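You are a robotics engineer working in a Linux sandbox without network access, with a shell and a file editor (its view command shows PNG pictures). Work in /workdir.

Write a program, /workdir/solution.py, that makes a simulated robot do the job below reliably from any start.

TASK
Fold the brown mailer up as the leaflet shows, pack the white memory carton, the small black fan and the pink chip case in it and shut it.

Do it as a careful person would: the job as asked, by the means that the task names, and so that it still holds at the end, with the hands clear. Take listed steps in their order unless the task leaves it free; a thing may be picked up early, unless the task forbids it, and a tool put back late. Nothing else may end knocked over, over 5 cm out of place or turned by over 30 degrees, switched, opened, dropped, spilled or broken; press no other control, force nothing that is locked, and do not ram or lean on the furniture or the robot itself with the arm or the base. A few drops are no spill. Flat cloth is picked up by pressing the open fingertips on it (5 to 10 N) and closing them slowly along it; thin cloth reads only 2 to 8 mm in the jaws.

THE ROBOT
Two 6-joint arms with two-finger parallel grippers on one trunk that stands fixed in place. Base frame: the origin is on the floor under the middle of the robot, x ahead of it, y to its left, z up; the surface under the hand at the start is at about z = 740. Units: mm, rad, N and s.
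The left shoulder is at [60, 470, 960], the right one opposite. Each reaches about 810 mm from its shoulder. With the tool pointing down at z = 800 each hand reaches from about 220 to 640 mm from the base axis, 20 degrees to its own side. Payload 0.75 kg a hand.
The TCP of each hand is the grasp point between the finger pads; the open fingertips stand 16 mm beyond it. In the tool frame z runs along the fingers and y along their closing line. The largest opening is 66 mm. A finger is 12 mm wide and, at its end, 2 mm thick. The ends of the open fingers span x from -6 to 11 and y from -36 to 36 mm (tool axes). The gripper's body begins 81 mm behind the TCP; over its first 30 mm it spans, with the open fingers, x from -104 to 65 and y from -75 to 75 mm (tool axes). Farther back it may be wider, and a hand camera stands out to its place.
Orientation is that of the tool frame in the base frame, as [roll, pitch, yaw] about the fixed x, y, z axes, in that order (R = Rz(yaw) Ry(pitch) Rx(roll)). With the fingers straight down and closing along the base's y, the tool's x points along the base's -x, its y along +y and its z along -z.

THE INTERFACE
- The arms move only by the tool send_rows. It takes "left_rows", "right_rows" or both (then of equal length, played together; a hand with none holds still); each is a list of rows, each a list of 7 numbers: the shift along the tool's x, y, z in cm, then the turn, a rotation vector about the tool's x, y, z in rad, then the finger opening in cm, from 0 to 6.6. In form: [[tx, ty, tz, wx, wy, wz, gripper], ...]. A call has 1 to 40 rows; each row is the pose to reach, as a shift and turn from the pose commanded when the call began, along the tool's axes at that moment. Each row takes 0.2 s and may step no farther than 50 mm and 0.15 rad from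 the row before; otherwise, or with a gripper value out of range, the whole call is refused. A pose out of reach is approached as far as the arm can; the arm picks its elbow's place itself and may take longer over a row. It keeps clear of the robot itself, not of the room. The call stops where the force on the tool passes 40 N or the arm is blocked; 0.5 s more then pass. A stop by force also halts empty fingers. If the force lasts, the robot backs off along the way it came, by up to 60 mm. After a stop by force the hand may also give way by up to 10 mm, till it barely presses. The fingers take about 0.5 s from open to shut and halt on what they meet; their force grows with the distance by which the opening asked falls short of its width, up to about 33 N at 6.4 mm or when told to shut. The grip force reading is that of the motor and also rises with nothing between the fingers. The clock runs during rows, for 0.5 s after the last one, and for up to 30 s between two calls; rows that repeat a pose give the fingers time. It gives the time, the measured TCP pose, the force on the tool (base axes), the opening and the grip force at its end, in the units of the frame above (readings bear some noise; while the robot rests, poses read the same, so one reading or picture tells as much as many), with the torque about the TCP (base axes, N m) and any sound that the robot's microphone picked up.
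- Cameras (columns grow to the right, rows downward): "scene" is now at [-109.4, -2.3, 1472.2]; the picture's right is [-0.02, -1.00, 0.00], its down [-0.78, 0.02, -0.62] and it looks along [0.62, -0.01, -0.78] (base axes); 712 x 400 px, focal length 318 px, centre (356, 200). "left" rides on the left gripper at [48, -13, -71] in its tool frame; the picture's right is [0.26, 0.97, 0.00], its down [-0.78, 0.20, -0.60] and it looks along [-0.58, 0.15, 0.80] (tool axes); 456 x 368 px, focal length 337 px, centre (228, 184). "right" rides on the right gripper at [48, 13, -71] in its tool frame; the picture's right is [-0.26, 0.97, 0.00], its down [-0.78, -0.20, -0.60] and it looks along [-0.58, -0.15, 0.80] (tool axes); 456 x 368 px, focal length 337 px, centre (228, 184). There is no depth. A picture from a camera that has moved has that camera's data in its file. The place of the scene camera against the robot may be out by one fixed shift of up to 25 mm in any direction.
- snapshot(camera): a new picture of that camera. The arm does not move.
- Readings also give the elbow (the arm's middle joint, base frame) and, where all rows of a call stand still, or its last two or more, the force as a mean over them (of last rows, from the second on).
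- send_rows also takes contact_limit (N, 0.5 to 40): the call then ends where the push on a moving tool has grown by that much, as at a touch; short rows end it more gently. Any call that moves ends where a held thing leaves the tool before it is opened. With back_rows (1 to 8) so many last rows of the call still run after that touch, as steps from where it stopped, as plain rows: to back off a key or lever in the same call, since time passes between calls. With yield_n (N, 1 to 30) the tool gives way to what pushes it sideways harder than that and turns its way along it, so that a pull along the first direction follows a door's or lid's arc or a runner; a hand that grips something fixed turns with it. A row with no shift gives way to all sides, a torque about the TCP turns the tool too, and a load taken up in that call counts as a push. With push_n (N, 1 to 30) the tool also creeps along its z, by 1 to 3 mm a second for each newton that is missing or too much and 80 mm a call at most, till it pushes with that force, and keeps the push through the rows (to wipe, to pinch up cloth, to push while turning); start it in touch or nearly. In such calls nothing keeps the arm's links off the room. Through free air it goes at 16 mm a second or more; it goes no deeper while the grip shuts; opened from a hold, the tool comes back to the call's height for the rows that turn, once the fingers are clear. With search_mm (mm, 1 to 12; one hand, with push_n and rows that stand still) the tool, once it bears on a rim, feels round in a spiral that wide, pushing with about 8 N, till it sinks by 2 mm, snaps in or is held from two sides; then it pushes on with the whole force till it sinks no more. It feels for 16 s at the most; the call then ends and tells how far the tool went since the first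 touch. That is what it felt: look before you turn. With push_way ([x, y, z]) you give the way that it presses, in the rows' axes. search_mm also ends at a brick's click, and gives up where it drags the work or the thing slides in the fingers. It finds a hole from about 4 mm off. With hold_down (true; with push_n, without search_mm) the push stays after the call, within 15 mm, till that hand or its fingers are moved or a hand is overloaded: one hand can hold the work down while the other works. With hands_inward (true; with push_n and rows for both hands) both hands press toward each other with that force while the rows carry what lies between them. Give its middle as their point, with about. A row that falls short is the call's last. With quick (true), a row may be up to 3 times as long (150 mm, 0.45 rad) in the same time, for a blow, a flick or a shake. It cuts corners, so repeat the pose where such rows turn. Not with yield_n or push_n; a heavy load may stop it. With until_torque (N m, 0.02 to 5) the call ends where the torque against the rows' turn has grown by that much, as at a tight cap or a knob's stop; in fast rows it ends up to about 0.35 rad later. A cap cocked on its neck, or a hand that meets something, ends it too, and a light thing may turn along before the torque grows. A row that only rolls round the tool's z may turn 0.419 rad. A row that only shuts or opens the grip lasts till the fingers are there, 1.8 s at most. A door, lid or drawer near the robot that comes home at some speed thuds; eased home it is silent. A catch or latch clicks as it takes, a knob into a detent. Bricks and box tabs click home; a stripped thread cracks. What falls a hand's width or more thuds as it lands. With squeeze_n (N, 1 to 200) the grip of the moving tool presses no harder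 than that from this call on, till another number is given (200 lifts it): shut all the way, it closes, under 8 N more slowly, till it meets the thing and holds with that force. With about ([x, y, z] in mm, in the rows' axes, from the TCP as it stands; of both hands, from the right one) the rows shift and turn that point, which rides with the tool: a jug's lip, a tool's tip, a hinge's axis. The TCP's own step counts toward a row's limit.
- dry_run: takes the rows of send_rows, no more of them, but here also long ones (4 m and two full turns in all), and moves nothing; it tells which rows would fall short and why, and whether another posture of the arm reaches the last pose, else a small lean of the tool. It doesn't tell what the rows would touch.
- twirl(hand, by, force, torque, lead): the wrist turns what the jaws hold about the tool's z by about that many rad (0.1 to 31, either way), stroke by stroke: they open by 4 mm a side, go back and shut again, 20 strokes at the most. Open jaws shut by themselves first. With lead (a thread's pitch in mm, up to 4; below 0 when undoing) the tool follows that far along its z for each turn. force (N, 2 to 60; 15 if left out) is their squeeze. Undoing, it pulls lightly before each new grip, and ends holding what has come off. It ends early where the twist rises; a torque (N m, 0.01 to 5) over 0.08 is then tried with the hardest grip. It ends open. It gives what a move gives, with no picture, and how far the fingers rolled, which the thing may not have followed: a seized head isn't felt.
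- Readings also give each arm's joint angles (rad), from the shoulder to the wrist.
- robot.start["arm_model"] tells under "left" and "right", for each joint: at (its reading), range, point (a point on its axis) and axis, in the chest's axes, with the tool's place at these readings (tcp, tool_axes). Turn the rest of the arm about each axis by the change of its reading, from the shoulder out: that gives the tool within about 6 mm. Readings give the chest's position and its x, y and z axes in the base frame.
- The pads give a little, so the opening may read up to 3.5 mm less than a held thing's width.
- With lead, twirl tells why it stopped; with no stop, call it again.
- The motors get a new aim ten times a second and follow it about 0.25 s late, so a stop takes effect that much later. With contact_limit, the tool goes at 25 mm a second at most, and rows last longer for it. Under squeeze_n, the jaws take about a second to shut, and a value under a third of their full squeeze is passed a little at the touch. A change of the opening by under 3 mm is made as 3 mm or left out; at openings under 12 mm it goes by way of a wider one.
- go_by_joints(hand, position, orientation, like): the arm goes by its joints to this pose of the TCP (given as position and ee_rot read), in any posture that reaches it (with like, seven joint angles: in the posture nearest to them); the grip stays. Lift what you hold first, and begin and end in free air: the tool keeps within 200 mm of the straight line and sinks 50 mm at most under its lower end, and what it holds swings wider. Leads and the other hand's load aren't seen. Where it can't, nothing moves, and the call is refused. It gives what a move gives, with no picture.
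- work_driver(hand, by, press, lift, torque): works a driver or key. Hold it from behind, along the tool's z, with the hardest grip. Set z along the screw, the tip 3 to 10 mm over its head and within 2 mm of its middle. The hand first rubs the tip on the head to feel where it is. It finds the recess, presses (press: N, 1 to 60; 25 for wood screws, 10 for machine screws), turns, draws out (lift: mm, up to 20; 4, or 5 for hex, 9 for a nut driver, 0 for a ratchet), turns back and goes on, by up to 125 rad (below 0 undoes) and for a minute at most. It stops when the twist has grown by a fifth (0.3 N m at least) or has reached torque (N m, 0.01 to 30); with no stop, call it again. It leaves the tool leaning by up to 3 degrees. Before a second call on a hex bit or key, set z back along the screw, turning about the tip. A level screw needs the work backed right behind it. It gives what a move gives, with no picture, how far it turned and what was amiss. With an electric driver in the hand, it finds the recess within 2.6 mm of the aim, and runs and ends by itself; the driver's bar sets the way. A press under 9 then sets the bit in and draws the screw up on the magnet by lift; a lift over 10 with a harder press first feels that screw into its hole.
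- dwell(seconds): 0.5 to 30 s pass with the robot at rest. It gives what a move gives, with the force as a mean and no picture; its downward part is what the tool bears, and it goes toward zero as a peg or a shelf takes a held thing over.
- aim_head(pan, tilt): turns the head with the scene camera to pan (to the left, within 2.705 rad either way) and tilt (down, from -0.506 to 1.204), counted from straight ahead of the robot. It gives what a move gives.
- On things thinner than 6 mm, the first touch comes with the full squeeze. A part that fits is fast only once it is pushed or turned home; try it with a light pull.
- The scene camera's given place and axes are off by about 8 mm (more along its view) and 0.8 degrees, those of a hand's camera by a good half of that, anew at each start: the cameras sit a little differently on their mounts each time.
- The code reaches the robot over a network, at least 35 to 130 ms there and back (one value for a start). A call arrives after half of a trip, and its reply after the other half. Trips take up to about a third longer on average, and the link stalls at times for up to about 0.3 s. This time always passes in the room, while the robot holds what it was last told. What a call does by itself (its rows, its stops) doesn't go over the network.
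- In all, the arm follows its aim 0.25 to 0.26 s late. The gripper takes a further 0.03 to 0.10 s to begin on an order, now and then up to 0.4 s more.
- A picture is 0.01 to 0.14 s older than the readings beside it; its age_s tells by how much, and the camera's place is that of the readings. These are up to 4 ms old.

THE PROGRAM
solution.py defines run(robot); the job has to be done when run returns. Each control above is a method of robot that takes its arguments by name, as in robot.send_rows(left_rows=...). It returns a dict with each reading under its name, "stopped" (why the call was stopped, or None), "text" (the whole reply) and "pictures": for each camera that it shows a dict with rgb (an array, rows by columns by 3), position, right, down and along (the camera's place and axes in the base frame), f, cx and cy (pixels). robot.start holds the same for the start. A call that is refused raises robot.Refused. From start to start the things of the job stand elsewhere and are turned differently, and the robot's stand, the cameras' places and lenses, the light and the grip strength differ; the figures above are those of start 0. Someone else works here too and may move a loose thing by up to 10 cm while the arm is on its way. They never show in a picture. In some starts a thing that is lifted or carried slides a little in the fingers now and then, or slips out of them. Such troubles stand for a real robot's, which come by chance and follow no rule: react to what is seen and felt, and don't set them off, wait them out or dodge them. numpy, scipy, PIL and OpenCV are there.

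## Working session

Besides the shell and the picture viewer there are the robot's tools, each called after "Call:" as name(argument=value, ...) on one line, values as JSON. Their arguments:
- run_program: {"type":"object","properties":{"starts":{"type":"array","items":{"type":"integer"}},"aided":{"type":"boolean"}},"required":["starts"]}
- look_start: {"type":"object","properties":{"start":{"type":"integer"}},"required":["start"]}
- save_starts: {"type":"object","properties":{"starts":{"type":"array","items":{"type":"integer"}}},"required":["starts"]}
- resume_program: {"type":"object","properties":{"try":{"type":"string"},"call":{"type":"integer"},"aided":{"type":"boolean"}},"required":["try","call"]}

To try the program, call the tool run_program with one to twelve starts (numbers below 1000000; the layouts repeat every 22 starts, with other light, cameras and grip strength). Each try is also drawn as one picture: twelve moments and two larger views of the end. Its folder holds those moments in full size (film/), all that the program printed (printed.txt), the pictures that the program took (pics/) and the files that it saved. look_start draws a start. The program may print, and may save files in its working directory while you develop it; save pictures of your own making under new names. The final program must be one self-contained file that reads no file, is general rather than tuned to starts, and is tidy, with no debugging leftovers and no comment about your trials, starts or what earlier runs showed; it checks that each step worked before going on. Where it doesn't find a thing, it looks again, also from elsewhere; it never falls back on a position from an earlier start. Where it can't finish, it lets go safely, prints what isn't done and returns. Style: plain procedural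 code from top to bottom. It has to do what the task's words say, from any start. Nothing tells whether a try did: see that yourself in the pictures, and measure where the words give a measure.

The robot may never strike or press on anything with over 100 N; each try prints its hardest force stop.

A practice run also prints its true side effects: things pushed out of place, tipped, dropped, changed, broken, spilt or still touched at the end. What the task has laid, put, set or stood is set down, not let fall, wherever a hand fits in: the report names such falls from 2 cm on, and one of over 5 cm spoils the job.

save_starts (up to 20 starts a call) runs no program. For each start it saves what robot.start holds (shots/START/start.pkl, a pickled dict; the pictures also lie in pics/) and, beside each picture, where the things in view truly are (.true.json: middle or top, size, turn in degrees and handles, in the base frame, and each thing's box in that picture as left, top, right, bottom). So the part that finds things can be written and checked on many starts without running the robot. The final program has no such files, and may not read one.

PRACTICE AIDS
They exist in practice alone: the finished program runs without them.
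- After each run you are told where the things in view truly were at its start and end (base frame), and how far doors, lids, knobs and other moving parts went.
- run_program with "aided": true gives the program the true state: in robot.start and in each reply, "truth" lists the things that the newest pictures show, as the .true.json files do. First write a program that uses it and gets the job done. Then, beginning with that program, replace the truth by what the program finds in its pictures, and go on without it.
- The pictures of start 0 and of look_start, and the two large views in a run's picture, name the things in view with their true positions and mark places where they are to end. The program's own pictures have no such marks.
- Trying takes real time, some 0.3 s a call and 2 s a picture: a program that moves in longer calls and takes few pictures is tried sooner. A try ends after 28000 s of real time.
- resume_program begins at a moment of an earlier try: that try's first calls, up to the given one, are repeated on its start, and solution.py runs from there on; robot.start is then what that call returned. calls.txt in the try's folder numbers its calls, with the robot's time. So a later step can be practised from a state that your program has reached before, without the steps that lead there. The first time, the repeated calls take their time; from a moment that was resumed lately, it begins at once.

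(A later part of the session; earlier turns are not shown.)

```bash
cd /workdir && cat src/e_fold.py
```

```text
# ---------------------------------------------------------------- handling the mailer

def on_box(R, p, point=TIP):
    """The tool pose that puts a point of the tool at p, with R and p given in the mailer's frame."""
    return NOW['box'] @ at(R, p, point)


def on_panel(panel, point, angles):
    return apply(folded(angles)[panel], point)


def on_lid(back, lid, r, v):
    return on_panel('lid', [121.9 + r, v, CARD / 2], dict(back=back, lid=lid))


def fingertip(side, width):
    return np.array([3., side * width / 2, 16])


def low_finger(R, width):
    return fingertip(-np.sign(R[2, 1]), width)


def press(hand, R, p, force, grip, point=TIP):
    p = np.asarray(p, float)
    swing(hand, on_box(R, p + 65 * Z, point), [on_box(R, p, point)], grip=grip, squeeze_n=200)
    place(hand, on_box(R, p + 8 * Z, point))
    move(hand, on_box(R, p, point), step=6, push=-force * Z)


def hold_down(u, v, force, grip):
    """Press on the flat card with the right hand, leaning it as its reach asks."""
    reach = apply(NOW['box'], [u, v, 0])[:2] - ARM['right']['points'][0][:2]
    azimuth = np.degrees(np.arctan2(reach[1], reach[0])) - heading(NOW['box'])
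    press('right', lean(azimuth, np.clip((np.linalg.norm(reach) - 560) / 3.5, 30, 45), azimuth), [u, v, CARD], force, grip)


def leave(hand, *shifts, **options):
    """Move a hand by shifts given in the mailer's frame, one after the other."""
    start = aimed(hand)
    move(hand, [pose(np.eye(3), NOW['box'][:3, :3] @ shift) @ start for shift in np.cumsum(shifts, 0)], **options)


def carry(hand, x, y, yaw, force=0, **leeway):
    """Slide the mailer by the part that a hand holds."""
    goal = spot(x, y, yaw, **leeway)
    move(hand, goal @ inverse(NOW['box']) @ aimed(hand), step=15, push=-force * Z)
    NOW['box'] = goal


def holds(hand, thinnest=1., thickest=5.):
    return thinnest < ARM[hand]['width'] < thickest


def require(done, what):
    if not done:
        raise GiveUp(what)


# ---------------------------------------------------------------- the front and back walls

def lay_out():
    """Drag the flat blank to where both hands can work on it."""
    shifts = [(dx, dy, turned) for dx in (0, -10, -20, -30) for dy in range(-50, 101, 10) for turned in (5, 0, -5, -10)]
    p, wrist = [35, 0, CARD], ('left', [282, 142, 225])
    for _ in range(4):
        goal = spot(330, 170, -3, shifts, wrist)
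        rest = inverse(goal) @ NOW['box']
        if np.linalg.norm(rest[:2, 3]) < 20 and abs(heading(rest)) < 6 and overreach(NOW['box'], *wrist) < 8:
            return
        press('left', DOWN, p, 15, 66)
        target = goal @ at(DOWN, p)
        move('left', target, step=8, push=7 * unit((target - tool('left'))[:3, 3]) - 15 * Z)
        move('left', backed(tool('left'), 70))
        NOW['box'] = goal
        look()


def crack_lid():
    """Close a fingertip on the edge of the left wing and lift it until the lid's crease gives."""
    R, inward, edge = lean(199, 4, 109), turn(Z, 199)[:, 0], np.array([220.8, 113, 0])
    press('left', R, edge - 4 * inward - 1.5 * Z, 1, 66, low_finger(R, 66))
    unload('left')
    set_grip('left', 20, rest=3, squeeze_n=10)
    u, v, _ = edge + 19 * inward
    move('left', [on_box(lean(199, min(25, 4 + 1.5 * a), 109),
                         [59, np.interp(a, [10, 35], [v, 110]), 0] + np.interp(a, [10, 35], [u - 59, 140]) * turn(Y, -a)[:, 0],
                         low_finger(R, 20)) for a in range(3, 46, 3)], step=4, rest=0)
    lift('left', 30)
    look('right', lid=11, back=0)


def stand_lid_up():
    """Push the raised wing's edge up with one finger, slide along to the lid and pinch it."""
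    contact = low_finger(lean(199, 22, 109), 50) - 16 * Z
    path = []
    for a in np.linspace(np.clip(angle('back') + angle('lid'), 11, 80), 90, 17):
        R = lean(np.interp(a, [20, 80], [199, 180]), np.interp(a, [40, 90], [22, 0]), np.interp(a, [20, 80], [109, 90]))
        back = np.interp(a, [10, 60, 90], [0, 10, 14])
        path.append(on_box(R, on_lid(back, a - back, np.interp(a, [10, 30], [96, 94]), 113), contact))
    outside = pose(np.eye(3), NOW['box'][:3, :3] @ [16, 2, -1.5]) @ path[0]
    swing('left', pose(np.eye(3), 65 * Z) @ outside, path, grip=50, squeeze_n=200)
    place('left', outside, tolerance=2)
    move('left', path, step=10, rest=0)
    R = lean(0, 0, 90)
    move('left', [on_box(R, on_lid(14, 76, 94, 48), contact), on_box(R, [122, 48, 96])], step=15)
    set_grip('left', 0, rest=2)
    NOW['angles'].update(back=7, lid=82)


def take_lid():
    hold_down(-8, -30, 20, 66)
    for _ in range(5):
        if angle('back') + angle('lid') < 6:
            crack_lid()
            continue
        stand_lid_up()
        if holds('left'):
            leave('right', [0, 0, 15], [-30, -80, 60])
            return
        leave('left', [0, 0, 0], [0, 120, 20], grip=66)
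        look('right', lid=40, back=2)
    raise GiveUp('the lid does not come up')


def crease_front():
    """With the front wall pressed flat, lift the base by the lid: that breaks the front crease."""
    def lifted(a):
        return on_box(lean(180, np.interp(a, [0, 60], [0, 8]), 90),
                      [-59 + np.interp(a, [0, 60], [0, 12]), 48, 89] + 178 * turn(Y, -a)[:, 0])
    for _ in range(3):
        hold_down(-80, -40, 15, 0)
        move('left', [lifted(a) for a in range(8, 65, 8)], step=12)
        wait(5)
        leave('right', [0, 0, 10], [-30, -40, 58])
        move('left', [lifted(a) for a in (48, 32, 16, 0)], step=15)
        look('left', front=32, back=7, lid=82)
        if angle('front') > 22:
            return
    raise GiveUp('the front wall does not crease')


def lid_grip(back):
    """The left hand's pose, pinching the lid, that holds the back wall at an angle."""
    upright = np.interp(back, [10, 60, 110, 130, 160], [90, 78, 78, 85, 105])
    lag = np.interp(back, [10, 80, 105, 130], [0, 11, 11, 6])
    return on_box(lean(180, 90 - upright + lag, 90), on_lid(back, upright - back, 86, 48))


def raise_back():
    hold_down(-20, -45, 20, 66)
    forward_push = NOW['box'][:3, :3] @ [-3, 0, 0]
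    move('left', [lid_grip(a) for a in (*range(5, 96, 15), 104)], step=12, push=forward_push)
    move('left', lid_grip(120), step=12, push=forward_push - 4 * Z)
    leave('right', [0, -5, 20], [-20, -70, 60], [-30, -50, 50])
    move('left', lid_grip(135), step=10, push=-6 * Z)
    look('left', back=125, lid=-40)


def overfold_back():
    """Card springs back by two fifths, so the wall goes far past upright and stays there a while."""
    move('left', [lid_grip(a) for a in (135, 145)], step=10, push=-6 * Z)
    for back, seconds in ((152, 4), (157, 4), (161, 8)):
        move('left', lid_grip(back), step=10, push=-10 * Z)
        wait(seconds)
    move('left', [lid_grip(a) for a in (150, 135, 120)] + [on_box(lean(180, 12, 90), on_lid(100, -22, 86, 48))], step=15)
    set_grip('left', 66, rest=2)
    leave('left', [8, 30, 5], [0, 100, 5], [-60, 30, 10])
    look(back=90, lid=-24, left_back_ear=-35, right_back_ear=-35)


def front_grip(front, sideways=0, high=2):
    """The left hand's pose, pinching the front wall, that holds it at an angle."""
    return on_box(turn(Y, front - 90) @ lean(-90, sideways, -90),
                  on_panel('front', [-59 - 44, 55, CARD / 2], dict(front=front)) + high * Z)


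def take_front():
    """Pinch the front wall's raised edge and turn the wall upright; the hand then leans out of the way."""
    R = lean(0, 32, -90)
    edge = on_panel('front', [-122, 55, CARD / 2], NOW['angles'])

    def over(depth):
        return on_box(R, edge + (4 - .1 * depth) * turn(Y, -32)[:, 0] + depth * R[:, 2])
    swing('left', over(-70), [over(19), front_grip(105), front_grip(90, 33)], grip=44, squeeze_n=200)
    place('left', [over(-15), over(19)], tolerance=2)
    set_grip('left', 0, rest=2)
    lift('left', 24, step=8)
    require(holds('left', 1, 8), 'the front wall is not in the fingers')
    move('left', [front_grip(a) for a in (65, 80, 95, 105)], step=12)
    move('left', front_grip(90), step=15)
    move('left', [front_grip(90, sideways, 0) for sideways in (10, 20, 33)], step=15, push=-4 * Z)
    NOW['angles']['front'] = 88


def fold_walls():
    lay_out()
    take_lid()
    carry('left', 385, 160, -15)
    look('left', back=7, lid=82)
    crease_front()
    raise_back()
    carry('left', 415, 150, -24, 4)
    look('left', back=125, lid=-40)
    overfold_back()
    require(angle('back') > 78, 'the back wall does not stay up')
    take_front()


# ---------------------------------------------------------------- the ears and the side walls

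def behind_ear(side, wall, ear, high, out, gap):
    """A point behind an ear that stands at an angle on its upright wall."""
    name = '%s %s ear' % (side, wall)
    return on_panel(name, [(59 + high) * (1 if wall == 'back' else -1), SIDES[side] * (95 + out), CARD / 2 - gap],
                    {wall: 88, name: ear})


def fold_front_ear(hand):
    R = lean(-85, 28, -115) if hand == 'left' else lean(110, 33, 185)

    def behind(ear, high=30, out=40, gap=10):
        return on_box(R, behind_ear(hand, 'front', ear, high, out, gap))
    swing(hand, behind(0, 90, 75, 22), [behind(0), behind(156)], grip=0, squeeze_n=200)
    place(hand, behind(0, gap=22), tolerance=3)
    move(hand, [behind(ear) for ear in (*range(0, 121, 20), 135, 150, 156)], step=12)
    wait(8)
    move(hand, [behind(ear, gap=12) for ear in (140, 120, 100, 80, 60)] + [behind(60, 60, 90, 15)], step=20)


def fold_back_ear(hand):
    """The closed fingers go in under the wing, behind the ear, and sweep it round."""
    s = SIDES[hand]
    R = lean(-82 * s, 45, -150 * s)

    def behind(ear, gap=6):
        return on_box(lean(-s * np.interp(ear, [50, 150], [82, 72]), np.interp(ear, [50, 120], [45, 40]), -150 * s),
                      behind_ear(hand, 'back', ear, 20, 42, gap))

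    def beside(u, v, z):
        return on_box(R, [u, s * v, z])
    way_in = [beside(118, 170, 36), beside(118, 122, 17)]
    sweep = [beside(95, 130, 17), beside(70, 137, 17)] + [behind(ear) for ear in (25, 50, 75, 100, 120, 135, 150, 156)]
    way_out = [behind(ear, 12) for ear in (140, 120, 100, 80)] + [beside(20, 190, 50), beside(10, 210, 100)]
    swing(hand, beside(60, 215, 70), way_in + sweep + way_out, grip=0)
    place(hand, way_in, tolerance=3)
    move(hand, sweep, step=12)
    wait(8)
    move(hand, way_out, step=20)


def raise_side(hand, holder, pivot):
    """The holder tips the mailer, a finger goes under the side flap, and lifts it against the ears."""
    s, held = SIDES[hand], aimed(holder)
    R = lean(-112 * s, 40, -22 * s)
    finger = low_finger(R, 66)

    def under(outer, out):
        return on_box(R, on_panel(hand + ' outer', [25, s * (98.25 + out), 0], {hand + ' outer': outer}), finger)

    def beside(v, z):
        return on_box(R, [25, s * v, z], finger)
    swing(hand, beside(265, 80), [under(0, 112), under(97, 100)], grip=66)
    tipping = turn(X, s * np.degrees(64 / (229 + pivot)))
    axis = np.array([0, -s * pivot, 0])
    move(holder, NOW['box'] @ pose(tipping, axis - tipping @ axis) @ inverse(NOW['box']) @ held, step=10)
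    place(hand, [beside(245, 36), beside(232, 24), beside(210, 15)], tolerance=3)
    move(holder, held, step=10, push=-10 * Z)
    move(hand, [under(a, np.interp(a, [7, 40, 90], [113, 110, 100])) for a in (14, 20, 28, 36, 48, 60, 75, 90, 97)], step=12)
    wait(3)
    move(hand, [under(a, 105) for a in (75, 55, 35)] + [under(35, 150), beside(280, 140)], step=20)


def roll_side(hand):
    """One finger rolls the flap over the ears, both squeeze it, and a push down clicks its tabs home."""
    s, R = SIDES[hand], lean(0, 0, 180)

    def inner_finger(v, z, width=66):
        return on_box(R, [0, s * v, z], fingertip(-s * np.sign(R[1, 1]), width))
    swing(hand, inner_finger(230, 120), [inner_finger(62, 28)], grip=66, squeeze_n=200)
    place(hand, inner_finger(215, 68), tolerance=3)
    move(hand, [inner_finger(*p) for p in ((180, 75), (150, 92), (120, 102), (100, 104), (80, 101), (62, 92), (54, 76), (52, 56))], step=12)
    for v, z, width in ((54, 50, 54), (58, 36, 46), (64, 24, 38), (72, 18, 30)):
        move(hand, inner_finger(v, z, width), grip=width, step=10, rest=2)
    move(hand, on_box(R, [0, s * 94, 23]), grip=0, step=3)
    heard = NOW['reply']['text']
    set_grip(hand, 0, rest=3)
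    heard += NOW['reply']['text']
    for z in (17, 12):
        if 'click' not in heard:
            move(hand, on_box(R, [0, s * 94, z]), rest=3, step=4, push=-5 * Z, squeeze_n=6)
            heard += NOW['reply']['text']
    move(hand, on_box(R, [0, s * 94, 23]), rest=3, squeeze_n=200)
    return 'click' in heard and holds(hand, 5, 12)


def fold_side(hand, holder, pivot, rolling_place=None):
    fold_front_ear(hand)
    fold_back_ear(hand)
    look(holder, **{hand + ' front ear': 88, hand + ' back ear': 88})
    require(min(angle(hand + ' front ear'), angle(hand + ' back ear')) > 65, 'the %s ears do not stay in' % hand)
    raise_side(hand, holder, pivot)
    NOW['angles'][hand + ' outer'] = 46
    if rolling_place:
        carry(holder, *rolling_place, 5)
    look(holder, **{hand + ' outer': 46})
    require(angle(hand + ' outer') > 30, 'the %s flap does not come up' % hand)
    require(roll_side(hand), 'the %s wall does not lock' % hand)
    NOW['angles'].update({hand + ' outer': 90, hand + ' top': 82, hand + ' inner': 98,
                          hand + ' front ear': 90, hand + ' back ear': 90})


def fold_sides():
    carry('left', 395, 130, -22, 8)
    look('left', front=88)
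    fold_side('right', 'left', 229, (345, 100, 0))
    set_grip('left', 24, rest=2)
    move('left', backed(aimed('left'), 75))
    carry('right', 365, 105, -5, 5)
    look('right', front=87, back=88, lid=-12)
    fold_side('left', 'right', 99)
```

```bash
cd /workdir && cat src/b_mailer.py src/d_look.py dev/h2.py dev/mk.py
```

```text
# ---------------------------------------------------------------- the mailer
# Its frame: origin under the middle of the base, u (x) toward the lid, v (y) to the left.

CARD = 2.6


def mirrored(half):
    return half + [(u, -v) for u, v in half[::-1]]


def mailer_panels():
    """For each panel: its parent, a point and the axis of its crease, and its outline in the flat blank."""
    panels = {
        'base': (None, (0, 0), X, mirrored([(-59, 98.2), (59, 98.2)])),
        'front': ('base', (-59, 0), Y, mirrored(
            [(-111.5, 3), (-114.5, 7.5), (-122, 10.5), (-122, 95.5), (-59, 95.5)])),
        'back': ('base', (59, 0), -Y, mirrored([(59, 95.5), (121.9, 95.5)])),
        'lid': ('back', (121.9, 0), -Y, mirrored([(121.9, 87.6), (236.1, 87.6)])),
        'tuck': ('lid', (236.1, 0), -Y, mirrored(
            [(236.1, 82.5), (273, 82.5), (283, 79.7), (290.7, 72.3), (293.7, 61.5)]))}
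    ear = [(62.3, 95.5), (62.3, 149.8), (104, 149.8), (119, 123), (119, 95.5)]
    sides = {
        'front ear': ('front', 95, [(-u, v) for u, v in ear[::-1]]),
        'back ear': ('back', 95, ear),
        'wing': ('lid', 87.3, [(124.8, 87.6), (129.2, 104.6), (144.8, 122.7), (172.4, 141), (211.3, 141), (229.5, 87.6)]),
        'outer': ('base', 98.25, [(-60.5, 98.2), (-60.5, 161.4), (60.5, 161.4), (60.5, 98.2)]),
        'top': ('outer', 161.4, [(-56.5, 161.4), (-56.5, 168.1), (56.5, 168.1), (56.5, 161.4)]),
        'inner': ('top', 168.1, [(-56.5, 168.1), (-53.2, 229.2), (-42, 229.2), (-40, 231.6), (-22, 231.6), (-20, 229.2),
                                 (20, 229.2), (22, 231.6), (40, 231.6), (42, 229.2), (53.2, 229.2), (56.5, 168.1)])}
    for side, sign in SIDES.items():
        for name, (parent, v, outline) in sides.items():
            panels[side + ' ' + name] = (parent if parent in panels else side + ' ' + parent, (0, sign * v), sign * X,
                                         [(a, sign * b) for a, b in outline[::sign]])
    return panels


PANELS = mailer_panels()


def folded(angles):
    """Where each panel lies in the mailer's frame when its creases stand at these angles."""
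    frames = {}
    for name, (parent, point, axis, _) in PANELS.items():
        point, R = np.r_[point, CARD / 2], spin(axis * np.radians(angles.get(name, 0.)))
        frames[name] = frames.get(parent, np.eye(4)) @ pose(R, point - R @ point)
    return frames

# ---------------------------------------------------------------- following the mailer

def track(views, doubtful):
    raise GiveUp('no tracker')


def look(holder=None, **expected):
    """Bring the mailer's pose and its creases up to date; the creases just worked on come with their likely angles."""
    expected = {name.replace('_', ' '): angle for name, angle in expected.items()}
    NOW['angles'].update(expected)
    for hand in HANDS:
        if hand != holder:
            park(hand)
    views = [picture(camera) for camera in SEATS]
    track(views, list(expected))
    chart_obstacles(views[-1])


def angle(name):
    return NOW['angles'].get(name, 0.)


# ---------------------------------------------------------------- room on the table

CHART = dict(corner=np.array([0., -600]), size=(225, 325), pitch=4.)
SIDEWAYS = [(0, shift, 0) for shift in range(0, 131, 10)]
RIMS = {name: dashes(np.c_[outline + outline[:1], np.full(len(outline) + 1, CARD / 2)], 8)[:, 0]
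        for name, (_, _, _, outline) in PANELS.items()}


def chart_obstacles(scene):
    """Keep a map of the distance to the blue things on the table: the board and the cloth."""
    chart = from_above(scene, scene['tint'] < -.18, z=TABLE + 8, **CHART)
    chart = cv2.morphologyEx(chart, cv2.MORPH_OPEN, np.ones((3, 3))) > .5
    NOW['blue'] = NOW.get('blue', chart) | chart
    NOW['room'] = cv2.distanceTransform((~NOW['blue']).astype(np.uint8), cv2.DIST_L2, 5) * CHART['pitch']


def overreach(box, hand, wrist):
    return max(0, np.linalg.norm(apply(box, wrist) - ARM[hand]['points'][1]) - 584)


def spot(x, y, yaw, shifts=SIDEWAYS, wrist=None):
    """The pose nearest to the wished one to which the mailer slides freely, and at which a hand reaches its work."""
    frames = folded(NOW['angles'])
    points = np.concatenate([apply(frames[name], RIMS[name]) for name in PANELS])
    points = points[points[:, 2] < 30]
    here = np.r_[NOW['box'][:2, 3], heading(NOW['box'])]

    def room(where):
        cells = (apply(on_table(*where), points)[:, :2] - CHART['corner']) / CHART['pitch']
        return map_coordinates(NOW['room'], cells.T[::-1], order=1, mode='nearest')

    def cost(shift):
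        goal = np.add((x, y, yaw), shift)
        crowding = sum(np.maximum(9 * share - room(here + (goal - here) * share), 0).sum() for share in (.4, .7, 1))
        return np.abs(shift) @ [2, 1, 4] + 3 * crowding + (10 * overreach(on_table(*goal), *wrist) if wrist else 0)
    return on_table(*np.add((x, y, yaw), min(shifts, key=cost)))

# ======== dev harness 2: logs every move, keeps the looks; AID says which parts use the truth
import pickle, sys, time, os, traceback
np.set_printoptions(precision=1,suppress=True,linewidth=220)
DBG=dict(n=0,S={},A={},T={},G=np.eye(4),shown={},k=0,B=None)
def say(*a): print(DBG['n'],*a,file=DBG['out'],flush=True)
def mine(n):
    n=n[13:].replace(' wall top',' top').replace(' wall','').replace(' flap','').replace('lid wing','wing'); return n
def short(n):
    w=n.split(); return {'front':'fw','back':'bw','lid':'lid','tuck':'tk'}.get(n) or w[0][0].upper()+w[1][0]
def note(r):
    for t in r.get('truth') or []:
        if 'now' in t and t['name'].startswith('brown'): DBG['A'][mine(t['name'])]=t['now']
        elif t['name']=='brown mailer': DBG['B']=pose(turn(Z,t['yaw']+90),[t['centre'][0],t['centre'][1],740]); DBG['m']=t
        else: DBG['T'][t['name']]=t
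class Spy:
    def __init__(s,r): s.r=r; s.start=r.start; s.Refused=r.Refused
    def __getattr__(s,k):
        def f(**kw):
            keep(); r=getattr(s.r,k)(**kw); DBG['n']+=1; note(r)
            if k=='snapshot': DBG['shot']=r['pictures'][kw['camera']]
            if r.get('stopped') or 'short' in r['text']: say('STOP',where(),str(r.get('stopped'))[:90],[l[40:170] for l in r['text'].split('\n') if 'short' in l])
            for l in r['text'].split('\n'):
                if 'heard' in l: say('HEARD',l[-60:])
            return r
        return f
def keep(): DBG['S'][DBG['n']]=pickle.dumps((ARM,{k:v for k,v in NOW.items() if k not in('robot','reply','room','blue')},SEATS,DBG['G']))
def where():
    f=sys._getframe(1)
    while f and f.f_code.co_name in('where','f','send','travel','move','place','lift','leave','set_grip','swing','wait','st','press','unload','carry','look','track','picture','match_item','<listcomp>'): f=f.f_back
    return '%s:%d'%(f.f_code.co_name,f.f_lineno-f.f_code.co_firstlineno)
def delta():
    d={k:v for k,v in DBG['A'].items() if abs(v-DBG['shown'].get(k,0))>=2.5}; DBG['shown'].update(d)
    return ' '.join('%s=%.0f'%(short(k),v) for k,v in d.items())
def slip():
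    if DBG['B'] is None: return ''
    E=inverse(NOW['box'])@DBG['G']@DBG['B']; e=(round(E[0,3]),round(E[1,3]),round(heading(E)),DBG['m']['tilt'])
    return 'box%d,%d,%d,t%d'%e if max(map(abs,e))>1 else ''
def st(h,tag=''):
    if 'box' not in NOW: return
    B=NOW['box']; r=NOW['reply']
    say(where()+tag,h[0],'%.0f,%.0f,%.0f'%tuple(apply(inverse(B),tip(h))),'g%.1f/%.0f'%(r[h+'_gripper_width'],r[h+'_grasp_force']),'F%.0f,%.0f,%.0f'%tuple(np.array(r[h+'_force'])@B[:3,:3]),delta(),slip())
def send(commands,_f=send,**o):
    r=_f(commands,**o); DBG['h']=list(commands)[0]; w=where()
    quiet=sys._getframe(1).f_code.co_name=='travel' and 'place' in [sys._getframe(k).f_code.co_name for k in (2,3)]
    if not quiet and (not w.startswith(('park','stand_back','calib')) or delta_pending()): st(DBG['h'])
    return r
def delta_pending(): return any(abs(v-DBG['shown'].get(k,0))>=2.5 for k,v in DBG['A'].items())
def place(hand,path,_f=place,**o):
    r=_f(hand,path,**o); st(hand,'e%.1f'%r); return r
def wait(seconds,_f=wait): _f(seconds); st(DBG['h'],'w')
def picture(camera,_f=picture):
    v=_f(camera); s=dict(DBG['shot']); s['rgb']=cv2.imencode('.png',s['rgb'])[1]; v['shot']=s; return v
def dump(kind,views,**k):
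    DBG['k']+=1
    pickle.dump(dict(kind=kind,where=where(),n=DBG['n'],shots=[(v['camera'],v['shot']) for v in views],ARM=ARM,SEATS=SEATS,box=NOW.get('box'),angles=dict(NOW.get('angles',{})),
        true_box=None if DBG['B'] is None else DBG['G']@DBG['B'],true_angles=dict(DBG['A']),things=DBG['T'],G=DBG['G'],tilt=DBG.get('m',{}).get('tilt'),**k),open('look%03d.pkl'%DBG['k'],'wb'))
def calibrate(_f=calibrate):
    _f()
    if DBG['B'] is not None: DBG['G']=NOW['box']@inverse(DBG['B'])
    say('CAL t',NOW['reply']['t'],NOW['box'][:2,3],round(heading(NOW['box']),1),'G',None if DBG['B'] is None else ((NOW['box']-DBG['B'])[:2,3],round(heading(DBG['G']),1)),*[np.degrees(ARM[h]['offset']) for h in HANDS])
def track(views,doubtful,*a,_f=track,**k):
    dump('look',views,doubtful=doubtful); before=slip(); r=True; t=time.time()
    if 'track' in AID: NOW['box']=DBG['G']@DBG['B']; NOW['angles'].update(DBG['A'])
    else: r=_f(views,doubtful,*a,**k)
    err=' '.join('%s%+.0f'%(short(n),angle(n)-v) for n,v in DBG['A'].items() if abs(angle(n)-v)>4)
    say('LOOK',DBG['k'],where(),'t%.0f'%NOW['reply']['t'],'(%.0f,%.0f,%.0f)'%(*NOW['box'][:2,3],heading(NOW['box'])),'was',before,' '.join('%s=%.0f'%(short(n),angle(n)) for n in doubtful),'| err',slip(),err,r,'%.0fs'%(time.time()-t)); return r
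def true_item(name):
    t=[t for k,t in DBG['T'].items() if name in k]
    return DBG['G']@pose(turn(Z,t[0]['yaw']),[*t[0]['centre'][:2],t[0]['foot_top_z'][0]]) if t else None
def match_item(view,name,near,reach,*a,_f=match_item):
    dump('item',[view],name=name,near=near,reach=reach); T=true_item(name)
    M,s=(T,1) if 'item' in AID else _f(view,name,near,reach,*a)
    say('ITEM',DBG['k'],where(),name,M[:3,3],round(heading(M)),'%.2f'%s,'err',None if T is None else ((M-T)[:3,3],round((heading(M)-heading(T)+45)%90-45))); return M,s
def pack(name,_f=pack):
    _f(name); v=picture('right'); dump('packed',[v],name=name)
    if DBG['B'] is not None: say('PACKED',*['%s %s %.0f t%s'%(n[0],(inverse(DBG['G']@DBG['B'])@true_item(n))[:3,3],heading(inverse(DBG['G']@DBG['B'])@true_item(n)),[t['tilt'] for k,t in DBG['T'].items() if n in k][0]) for n in ITEMS if true_item(n) is not None])
def run(robot,_f=globals().get('run')):
    DBG['out']=open('out.txt','w'); note(robot.start); robot=Spy(robot)
    try:
        if STATE:
            DBG['n']=STATE[0]; a,n,s,DBG['G']=pickle.loads(STATE[1]); ARM.update(a); NOW.update(n); SEATS.update(s); NOW['robot']=robot; NOW['reply']=robot.start
            if 'left_position' in robot.start: take_readings(robot.start)
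            chart_obstacles(picture('scene')); resume()
        elif _f: _f(robot)
        else: connect(robot,robot.start); do_job(); say('DONE')
    except GiveUp as e: say('GIVEUP',e,[f.name for f in traceback.extract_tb(sys.exc_info()[2])][1:]); print('GIVEUP',e)
    finally:
        say('END t',NOW['reply']['t'],' '.join('%s=%.0f'%(short(k),v) for k,v in DBG['A'].items())); keep(); pickle.dump(DBG['S'],open('states.pkl','wb'))
# mk.py [aid=track,item] [extra files] [@run_start:call]: build solution.py (dev) = src/* + harness
import sys,pickle,glob,base64
S=None; AID=[]; src=''.join(open(f).read()+'\n' for f in sorted(glob.glob('/workdir/src/*.py')))+open('/workdir/dev/h2.py').read()
for a in sys.argv[1:]:
    if a[0]=='@':
        r,n=a[1:].split(':'); S=(int(n),pickle.load(open(f'/workdir/runs/{r}/states.pkl','rb'))[int(n)])
    elif a.startswith('aid='): AID=a[4:].split(',')
    else: src+=open(f'/workdir/dev/{a}.py').read()+'\n'
open('/workdir/solution.py','w').write(src+'AID=%r\nimport base64\nSTATE=pickle.loads(base64.b64decode(%r))\n'%(AID,base64.b64encode(pickle.dumps(S))))
```

```bash
cd /workdir && W=170 ./o 066_start9; W=170 ./o 066_start19
```

```text
/workdir/runs/066_start9
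33 CAL t 82.6 [300.1 276.2] 1.9 G (array([ 5.1, -1.8]), np.float64(-1.1)) [ 0.5 -0.1  0.4 -0.2 -2.3 -3.8] [-0.9 -0.2 -0.1  1.3  0.7 -2.5]
38 LOOK 1 do_job:3 t94 (300,276,2) was   | err   True 0s
39 lay_out:9 l 32,3,62 g66.0/0 F-4,5,2  
42 lay_out:9e0.9 l 34,0,10 g66.0/0 F-0,-1,-6  
43 lay_out:9 l 32,2,2 g65.1/0 F-5,3,28  
44 STOP lay_out:11 stopped in row 8 (left hand): the force on the tool passed its limit at 40 N (the readings []
44 lay_out:11 l 51,-40,2 g65.5/0 F6,-7,2  box18,-37,-1,t0
45 lay_out:12 l 50,-37,76 g66.0/0 F-0,1,-5  box17,-37,-1,t0
51 LOOK 2 lay_out:14 t115 (318,240,1) was box-13,29,4,t0  | err   True 0s
52 lay_out:9 l 32,4,61 g66.0/0 F-5,5,1  
57 lay_out:9e1.0 l 36,0,11 g66.0/0 F-1,1,-3  
58 lay_out:9 l 33,3,2 g65.3/0 F-5,5,23  
59 STOP lay_out:11 stopped in row 3 (left hand): the force on the tool passed its limit at 40 N (the readings []
59 lay_out:11 l 34,2,2 g65.5/0 F-1,1,7  
60 lay_out:12 l 35,1,77 g66.0/0 F1,1,-5  
65 LOOK 3 lay_out:14 t134 (319,240,1) was box-12,29,4,t0  | err   True 0s
66 lay_out:9 l 31,4,61 g66.0/0 F-5,4,2  
69 lay_out:9e0.9 l 34,-0,11 g66.0/0 F-1,1,-5  
70 lay_out:9 l 32,0,2 g65.1/0 F-6,6,23  
71 STOP lay_out:11 stopped in row 6 (left hand): the force on the tool passed its limit at 40 N (the readings []
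71 lay_out:11 l 42,-21,2 g65.5/0 F6,-8,3  box8,-19,-1,t0
72 lay_out:12 l 41,-20,77 g66.0/0 F-1,1,-4  box8,-18,-1,t0
77 LOOK 4 lay_out:14 t153 (328,222,-0) was box-3,12,3,t0  | err   True 0s
78 hold_down:4 r -10,-41,47 g66.0/0 F-5,-13,3  
83 hold_down:4e4.8 r -8,-34,8 g66.0/0 F-2,-12,12  box3,7,0,t0
84 hold_down:4 r -8,-34,8 g66.0/0 F-2,-12,31  box3,7,0,t0
85 crack_lid:3 l 189,106,56 g66.0/0 F-9,3,1  box3,7,0,t0
87 STOP crack_lid:3 stopped in row 1 (right hand): the force on the tool passed its limit at 40 N (the reading []
90 crack_lid:3e1.2 l 192,103,9 g66.0/0 F-5,1,2  box3,7,0,t0
91 crack_lid:3 l 194,103,4 g65.5/0 F-7,2,8  box5,7,0,t0
92 crack_lid:4 l 193,103,4 g66.0/0 F6,-1,-4  box5,7,0,t0
93 crack_lid:5 l 194,103,5 g19.8/0 F8,-3,-3  box5,7,0,t0
94 crack_lid:7 l 149,107,103 g19.8/0 F12,-2,-2  box5,7,0,t0
95 crack_lid:10 l 148,107,131 g19.8/0 F-1,0,-4  box5,7,0,t0
100 LOOK 5 crack_lid:11 t200 (333,229,-0) was box5,7,0,t0 lid=0 bw=-0 | err   True 0s
101 crack_lid:3 l 188,105,56 g65.5/0 F-8,2,2  
106 crack_lid:3e1.1 l 192,103,9 g65.5/0 F3,-0,-4  
107 crack_lid:3 l 192,102,1 g64.9/0 F-12,5,11  
108 crack_lid:4 l 191,102,2 g65.5/0 F3,-1,-3  
109 crack_lid:5 l 192,103,3 g21.6/0 F0,1,-2  box-16,-6,3,t0
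110 crack_lid:7 l 149,106,100 g21.6/0 F11,-1,-2  box-16,-6,3,t0
111 crack_lid:10 l 148,106,130 g21.6/0 F-0,-1,-4  box-16,-6,3,t0
115 LOOK 6 crack_lid:11 t236 (317,223,3) was box-16,-6,3,t0 lid=-0 bw=0 | err   True 0s
116 crack_lid:3 l 189,106,57 g66.0/0 F-8,3,2  
121 crack_lid:3e1.4 l 193,102,10 g66.0/0 F-1,-1,2  
122 crack_lid:3 l 193,103,1 g65.5/0 F-3,1,8  
123 crack_lid:4 l 192,103,1 g66.0/0 F4,-2,-4  
124 crack_lid:5 l 193,105,2 g21.4/0 F3,-1,-3  box-17,-7,2,t0
125 crack_lid:7 l 149,108,101 g21.4/0 F10,-2,-3  box-17,-8,2,t0
126 crack_lid:10 l 150,107,131 g21.4/0 F-0,-0,-4  box-17,-8,2,t0
130 LOOK 7 crack_lid:11 t271 (301,214,5) was box-17,-8,2,t0 lid=-0 bw=0 | err   True 0s
131 crack_lid:3 l 189,107,57 g66.0/0 F-7,3,1  
135 crack_lid:3e0.8 l 193,104,9 g66.0/0 F-2,0,-4  
136 crack_lid:3 l 193,105,1 g65.5/0 F-7,3,7  
137 crack_lid:4 l 192,105,1 g66.0/0 F-0,-0,-5  
138 crack_lid:5 l 194,106,3 g19.1/0 F8,-3,-4  box-14,-6,2,t0
139 crack_lid:7 l 149,108,102 g19.1/0 F10,-3,-3  box-14,-6,2,t0
140 crack_lid:10 l 148,108,132 g19.1/0 F0,-0,-5  box-14,-6,2,t0
144 LOOK 8 crack_lid:11 t307 (288,207,7) was box-14,-6,2,t0 lid=-0 bw=0 | err   True 0s
145 crack_lid:3 l 190,106,58 g66.0/0 F-6,3,2  
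150 crack_lid:3e0.9 l 193,103,8 g66.0/0 F-3,2,3  
151 crack_lid:3 l 192,104,1 g65.5/0 F-7,4,9  
152 crack_lid:4 l 192,103,1 g66.0/0 F6,-3,-5  
153 crack_lid:5 l 192,104,2 g21.6/0 F7,-2,-4  box-16,-9,2,t0
154 crack_lid:7 l 149,107,103 g21.6/0 F9,-2,-3  box-17,-9,2,t0
155 crack_lid:10 l 148,107,131 g21.6/0 F-1,1,-5  box-17,-9,2,t0
159 LOOK 9 crack_lid:11 t342 (272,197,9) was box-17,-9,2,t0 lid=-0 bw=0 | err   True 0s
159 GIVEUP the lid does not come up ['do_job', 'fold_walls', 'take_lid']
159 END t 342.5 Ri=0 bw=0 Rb=0 Ro=0 Rt=0 lid=-0 Rw=0 fw=0 Rf=0 Lb=0 Lo=0 Lt=-0 Li=-0 Lw=-0 tk=0 Lf=0
/workdir/runs/066_start19
32 CAL t 85.0 [250.3  58.6] -11.9 G (array([ 2.3, -3.4]), np.float64(0.1)) [-0.6  0.1 -0.2  2.6 -0.9 -0.6] [-1.5 -0.4  0.5  2.   0.6 -1.2]
37 LOOK 1 do_job:3 t94 (250,59,-12) was   | err   True 0s
38 lay_out:9 l 31,4,59 g65.9/0 F-6,6,3  
43 lay_out:9e1.9 l 37,0,11 g65.9/0 F4,-4,-4  
44 lay_out:9 l 35,2,2 g64.7/0 F-3,5,23  
45 lay_out:11 l 80,97,3 g65.9/0 F3,-10,8  box45,81,1,t0
46 lay_out:12 l 80,98,72 g65.9/0 F1,1,-6  box46,82,1,t0
51 LOOK 2 lay_out:14 t118 (312,130,-11) was box2,0,-8,t0  | err   True 0s
52 lay_out:9 l 30,4,59 g65.9/0 F-6,6,2  
56 lay_out:9e0.6 l 35,0,10 g65.9/0 F1,-1,-5  
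57 lay_out:9 l 34,3,2 g65.1/0 F-5,6,20  
58 lay_out:11 l 27,10,3 g65.9/0 F6,-10,8  box-2,6,0,t0
59 lay_out:12 l 29,12,71 g65.9/0 F0,-0,-6  box-3,9,0,t0
63 LOOK 3 lay_out:14 t137 (311,139,-11) was box1,9,-8,t0  | err   True 0s
64 lay_out:9 l 31,4,59 g65.9/0 F-6,4,3  
68 lay_out:9e0.7 l 35,0,10 g65.9/0 F-0,1,-6  
69 lay_out:9 l 33,1,2 g65.9/0 F-6,3,21  
70 lay_out:11 l 38,-3,2 g65.9/0 F-2,10,17  box1,-5,1,t0
71 lay_out:12 l 37,-4,70 g65.9/0 F1,-0,-5  box0,-5,1,t0
75 LOOK 4 lay_out:14 t155 (310,134,-10) was box0,4,-7,t0  | err   True 0s
76 lay_out:9 l 32,4,59 g65.9/0 F-6,6,3  
81 lay_out:9e0.1 l 35,0,11 g65.9/0 F-1,1,-6  
82 lay_out:9 l 33,1,2 g65.9/0 F-3,4,24  
83 lay_out:11 l 38,2,2 g65.9/0 F-6,-1,18  
84 lay_out:12 l 38,3,71 g65.9/0 F-1,0,-6  
88 LOOK 5 lay_out:14 t174 (311,134,-10) was box1,4,-7,t0  | err   True 0s
89 hold_down:4 r -9,-37,54 g65.9/0 F-1,-11,3  
94 hold_down:4e1.1 r -8,-30,10 g65.9/0 F0,2,-3  box1,5,0,t0
95 hold_down:4 r -9,-32,8 g65.9/0 F-1,-0,31  box1,5,0,t0
96 crack_lid:3 l 188,107,55 g65.9/0 F-11,4,1  box1,5,0,t0
101 crack_lid:3e4.3 l 191,105,6 g65.9/0 F0,-1,-5  box1,5,0,t0
102 crack_lid:3 l 194,104,2 g65.9/0 F-8,3,5  box1,5,0,t0
103 crack_lid:4 l 194,104,2 g65.9/0 F9,-4,-4  box1,5,0,t0
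104 STOP crack_lid:5 stopped in row 1 (right hand): the force on the tool passed its limit at 40 N (the reading []
104 crack_lid:5 l 197,108,5 g53.8/2 F-3,3,0  box0,5,0,t0
105 crack_lid:7 l 152,104,111 g19.1/0 F15,-4,-1  box-3,4,0,t0
106 crack_lid:10 l 150,104,141 g19.1/0 F1,0,-5  box-3,4,0,t0
111 LOOK 6 crack_lid:11 t218 (309,138,-10) was box-3,4,0,t0 lid=-0 bw=0 | err   True 0s
112 crack_lid:3 l 188,105,56 g65.5/0 F-11,5,0  
117 crack_lid:3e3.9 l 192,104,5 g65.5/0 F13,-4,-5  
118 crack_lid:3 l 192,105,2 g65.1/0 F-8,3,9  
119 crack_lid:4 l 191,105,2 g65.5/1 F-1,-1,-3  
120 crack_lid:5 l 193,106,4 g19.1/0 F1,-1,-2  box-11,-7,3,t0
122 crack_lid:7 l 149,108,99 g19.1/0 F16,-5,-2  box-11,-7,3,t0
123 crack_lid:10 l 148,107,128 g19.1/0 F0,1,-5  box-11,-7,3,t0
127 LOOK 7 crack_lid:11 t254 (297,133,-7) was box-11,-7,3,t0 lid=-0 bw=0 | err   True 0s
128 crack_lid:3 l 187,106,55 g65.9/0 F-10,5,2  
133 crack_lid:3e1.2 l 193,103,8 g65.9/0 F7,-3,-4  box3,-1,-1,t0
134 crack_lid:3 l 195,104,2 g65.5/0 F-2,2,8  box3,-1,-1,t0
135 crack_lid:4 l 195,104,2 g65.9/0 F3,-2,-2  box3,-1,-1,t0
136 crack_lid:5 l 196,107,3 g20.3/0 F4,-1,-3  box-12,-10,3,t0
137 crack_lid:7 l 150,108,99 g20.3/0 F14,-4,-2  box-13,-10,3,t0
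138 crack_lid:10 l 148,108,128 g20.3/0 F2,-0,-5  box-13,-10,3,t0
142 LOOK 8 crack_lid:11 t290 (283,125,-4) was box-13,-10,3,t0 lid=-0 bw=0 | err   True 0s
143 crack_lid:3 l 189,106,57 g65.9/0 F-9,4,3  
148 crack_lid:3e2.3 l 193,104,7 g65.9/0 F-1,1,-4  
149 crack_lid:3 l 193,103,2 g65.1/0 F-14,8,12  
150 crack_lid:4 l 193,103,2 g65.9/0 F1,-1,-2  
151 crack_lid:5 l 195,105,4 g19.5/0 F4,-2,-3  box-14,-10,4,t0
152 crack_lid:7 l 150,109,99 g19.5/0 F13,-4,-3  box-14,-10,4,t0
153 crack_lid:10 l 149,109,129 g19.5/0 F0,0,-4  box-14,-10,4,t0
157 LOOK 9 crack_lid:11 t324 (268,116,0) was box-14,-10,4,t0 lid=-0 bw=0 | err   True 0s
158 crack_lid:3 l 189,107,57 g65.9/0 F-6,4,1  
163 crack_lid:3e1.6 l 193,104,7 g65.9/0 F9,-6,-5  
164 crack_lid:3 l 192,104,2 g65.5/0 F-4,4,10  
165 crack_lid:4 l 192,103,2 g65.9/0 F2,-1,-3  
166 crack_lid:5 l 193,105,3 g20.3/0 F4,-2,-3  box-15,-11,5,t0
167 crack_lid:7 l 148,107,100 g20.3/0 F10,-5,-2  box-16,-12,5,t0
168 crack_lid:10 l 148,106,129 g20.3/0 F0,-0,-6  box-16,-12,5,t0
172 LOOK 10 crack_lid:11 t360 (252,104,5) was box-16,-12,5,t0 lid=-0 bw=-0 | err   True 0s
172 GIVEUP the lid does not come up ['do_job', 'fold_walls', 'take_lid']
172 END t 359.5 bw=-0 lid=-0 Rb=0 Rw=0 Lb=0 Lw=0 Ro=0 tk=0 Rt=0 Lo=0 Ri=0 Li=0 Lt=-0 Lf=0 fw=0 Rf=0
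```

```bash
cd /workdir && W=150 ./o 066_start14 | head -90; W=150 ./o 066_start0 | head -70
```

```text
/workdir/runs/066_start14
34 CAL t 84.6 [407.  171.8] 2.2 G (array([ 7. , -1.2]), np.float64(0.2)) [ 0.6  0.3 -0.3 -1.2 -1.9  1.7] [-0.8 -0.1  0.5  1.9 -2.2 -0.1]
39 LOOK 1 do_job:3 t94 (407,172,2) was   | err   True 0s
40 lay_out:9 l 31,2,57 g66.0/0 F-7,7,1  
44 lay_out:9e0.9 l 34,0,10 g66.0/0 F-3,1,-4  
45 lay_out:9 l 34,2,2 g65.5/0 F-5,4,20  
46 lay_out:11 l -48,10,2 g66.0/0 F11,-5,7  box-69,6,-3,t0
47 lay_out:12 l -49,11,71 g66.0/0 F-1,1,-6  box-70,6,-4,t0
52 LOOK 2 lay_out:14 t115 (337,176,-2) was box7,-4,1,t0  | err   True 0s
53 hold_down:4 r -10,-35,54 g66.0/0 F-5,-12,2  
58 hold_down:4e2.8 r -9,-30,8 g66.0/0 F3,9,-6  box1,4,0,t0
59 hold_down:4 r -10,-32,7 g66.0/0 F1,3,28  box1,3,0,t0
60 crack_lid:3 l 188,106,56 g66.0/0 F-10,4,2  box1,3,0,t0
65 crack_lid:3e1.6 l 194,104,7 g66.0/0 F10,-3,-5  box1,3,0,t0
66 crack_lid:3 l 195,104,1 g65.5/0 F-2,2,9  box1,3,0,t0
67 crack_lid:4 l 195,104,1 g66.0/0 F8,-3,-4  box1,3,0,t0
68 crack_lid:5 l 207,114,9 g24.2/8 F14,3,-2  box-1,4,1,t0
69 crack_lid:7 l 150,107,101 g20.3/0 F15,-4,-2 lid=12 box-3,5,2,t0
70 crack_lid:10 l 148,107,130 g20.3/0 F-3,0,-6  box-3,5,2,t0
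74 LOOK 3 crack_lid:11 t163 (334,181,0) was box-3,5,2,t0 lid=12 bw=-0 | err   True 0s
75 stand_lid_up:9 l 200,108,70 g50.2/0 F-17,5,1  
79 stand_lid_up:10e1.9 l 202,105,14 g50.2/0 F1,1,-4  
80 stand_lid_up:11 l 98,116,94 g50.7/1 F11,-2,-3 bw=11 Lw=9 lid=77 
81 stand_lid_up:13 l 120,50,93 g50.2/0 F-9,6,-1 bw=8 Lw=1 lid=72 
82 stand_lid_up:14 l 123,50,95 g1.8/32 F-6,5,0 lid=82 
83 take_lid:8 r -36,-116,71 g66.0/0 F3,9,-4  
84 fold_walls:3 l 179,-5,92 g1.8/31 F-12,8,0  box44,-20,-15,t0
88 LOOK 4 fold_walls:4 t188 (378,161,-15) was box-7,-1,0,t0 bw=5 lid=82 | err   True 0s
89 hold_down:4 r -81,-46,53 g0.0/24 F-1,-12,3  
94 hold_down:4e1.1 r -80,-40,10 g0.0/25 F1,4,-3 bw=5 box1,2,-1,t0
95 hold_down:4 r -82,-43,6 g0.0/24 F-1,-15,25 fw=-5 bw=2 lid=86 box1,2,-1,t1
96 crease_front:7 l 33,46,245 g3.4/32 F15,-5,-0 fw=0 lid=27 box-40,9,10,t56
97 crease_front:8w l 31,46,245 g3.6/31 F10,-5,-3  box-40,9,10,t56
98 crease_front:9 r -109,-81,62 g0.0/24 F0,13,-4 lid=30 box-57,20,0,t52
99 crease_front:10 l 119,49,90 g2.1/31 F3,0,6 lid=88 box-6,5,-1,t2
103 LOOK 5 crease_front:11 t218 (372,166,-16) was box-7,3,-1,t1 fw=0 bw=-0 lid=88 | err   True 0s
104 hold_down:4 r -80,-46,53 g0.0/24 F-0,-14,2  
109 hold_down:4e3.5 r -80,-42,8 g0.0/24 F1,12,-5  
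110 hold_down:4 r -80,-42,7 g0.0/24 F-1,-10,22  
111 crease_front:7 l 33,47,244 g3.6/31 F14,-6,1 lid=26 box-38,11,10,t56
112 crease_front:8w l 32,48,244 g3.6/32 F11,-4,-1  box-38,12,10,t57
113 crease_front:9 r -110,-83,64 g0.0/24 F0,13,-3 lid=30 box-57,21,0,t52
114 crease_front:10 l 119,49,89 g2.1/31 F3,0,5 lid=88 box-7,3,-1,t1
118 LOOK 6 crease_front:11 t247 (366,170,-17) was box-7,2,-1,t1 fw=0 bw=-0 lid=88 | err   True 0s
119 hold_down:4 r -80,-47,53 g0.0/24 F-0,-14,2  
124 hold_down:4e1.5 r -80,-40,9 g0.0/24 F0,4,-5  
125 STOP hold_down:4 None ["ar as the arm can: row 5 (row 5: the arm would meet the robot's body; short by 5.0 mm and 0.0 rad)"]
125 hold_down:4 r -79,-42,7 g0.0/25 F0,5,6  
126 crease_front:7 l 33,48,245 g2.9/31 F12,-4,-1 lid=26 box-38,-2,7,t56
127 crease_front:8w l 32,48,245 g2.9/31 F10,-4,-3  box-38,-2,7,t56
128 crease_front:9 r -108,-72,98 g0.0/24 F-0,14,-2 lid=30 box-57,4,0,t52
129 crease_front:10 l 120,48,89 g2.1/31 F3,-1,6 lid=89 box-4,0,0,t1
134 LOOK 7 crease_front:11 t277 (361,171,-17) was box-5,-1,0,t1 fw=1 bw=-0 lid=89 | err   True 0s
134 GIVEUP the front wall does not crease ['do_job', 'fold_walls', 'crease_front']
134 END t 276.9 Rf=-0 fw=1 Ro=1 Rt=0 Ri=0 Rb=1 bw=-0 Lf=1 Lo=-0 Rw=0 Li=-0 Lt=-0 Lb=-0 Lw=1 lid=89 tk=-0
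/workdir/runs/066_start0
34 CAL t 87.9 [341.7 211.6] -22.3 G (array([ 1.7, -2.4]), np.float64(-0.3)) [-0.2  0.1 -0.2  1.8 -0.7  1. ] [-1.2 -0.3  1.   1.7 -0.  -1.8]
39 LOOK 1 do_job:3 t98 (342,212,-22) was   | err   True 0s
40 lay_out:9 l 33,1,59 g66.0/0 F-7,3,2  
45 lay_out:9e0.5 l 35,0,10 g66.0/0 F5,-2,-4  
46 lay_out:9 l 31,1,2 g66.0/0 F-1,-0,28  
47 lay_out:11 l 34,-22,2 g66.0/0 F-2,10,17  box-5,-22,2,t0
48 lay_out:12 l 31,-21,69 g66.0/0 F1,-1,-5  box-6,-24,2,t0
53 LOOK 2 lay_out:14 t119 (327,192,-20) was box-4,12,-17,t0  | err   True 0s
54 lay_out:9 l 32,3,60 g66.0/0 F-5,3,2  
58 lay_out:9e0.9 l 34,0,10 g66.0/0 F-2,0,-5  
59 lay_out:9 l 33,3,2 g66.0/0 F-9,4,21  
60 lay_out:11 l 45,5,2 g66.0/0 F-12,5,21  
61 lay_out:12 l 44,7,68 g66.0/0 F-0,-0,-5  
65 LOOK 3 lay_out:14 t138 (328,191,-19) was box-3,11,-16,t0  | err   True 0s
66 lay_out:9 l 34,3,59 g66.0/0 F-6,3,2  
70 lay_out:9e0.9 l 35,-0,10 g66.0/0 F1,0,-4  
71 lay_out:9 l 32,2,2 g66.0/0 F-9,5,21  
72 lay_out:11 l 45,4,2 g66.0/0 F-11,5,18  box3,0,0,t0
73 lay_out:12 l 42,4,72 g66.0/0 F0,-0,-4  box2,0,0,t0
77 LOOK 4 lay_out:14 t157 (330,190,-19) was box-1,10,-16,t0  | err   True 0s
78 lay_out:9 l 31,2,61 g66.0/0 F-7,3,3  
83 lay_out:9e1.5 l 35,1,10 g66.0/0 F1,0,-5  
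84 lay_out:9 l 33,1,2 g65.6/0 F-5,4,22  
85 lay_out:11 l 44,3,2 g65.8/0 F-6,0,12  box3,-1,1,t0
86 lay_out:12 l 44,5,71 g66.0/0 F0,-0,-6  box3,-1,1,t0
90 LOOK 5 lay_out:14 t177 (333,188,-18) was box2,8,-15,t0  | err   True 0s
91 hold_down:4 r -9,-36,52 g66.0/0 F-0,-14,2  
95 hold_down:4e0.9 r -7,-30,11 g66.0/0 F-1,-14,13  box0,9,0,t0
96 hold_down:4 r -8,-29,10 g66.0/0 F-1,5,28  box0,9,0,t0
97 crack_lid:3 l 189,105,56 g66.0/0 F-13,2,1  box0,9,0,t0
102 crack_lid:3e0.2 l 194,104,9 g66.0/0 F-2,1,-3  box0,9,0,t0
103 crack_lid:3 l 195,103,1 g65.2/0 F-12,2,9  box0,9,0,t0
104 crack_lid:4 l 195,103,1 g65.8/0 F4,-1,-2  box0,9,0,t0
105 STOP crack_lid:5 stopped in row 1 (right hand): the force on the tool passed its limit at 40 N (the reading []
105 crack_lid:5 l 205,113,9 g29.4/0 F6,-0,-1  box-2,9,1,t0
105 GIVEUP a place is out of reach of the left hand ['do_job', 'fold_walls', 'take_lid', 'crack_lid', 'move', 'travel']
105 END t 206.1 bw=2 Ri=0 fw=0 Rt=-0 Lo=0 Ro=0 Lb=0 Rb=0 Lf=0 lid=2 Lt=-0 Li=-0 Rf=0 Lw=1 tk=0 Rw=0
```

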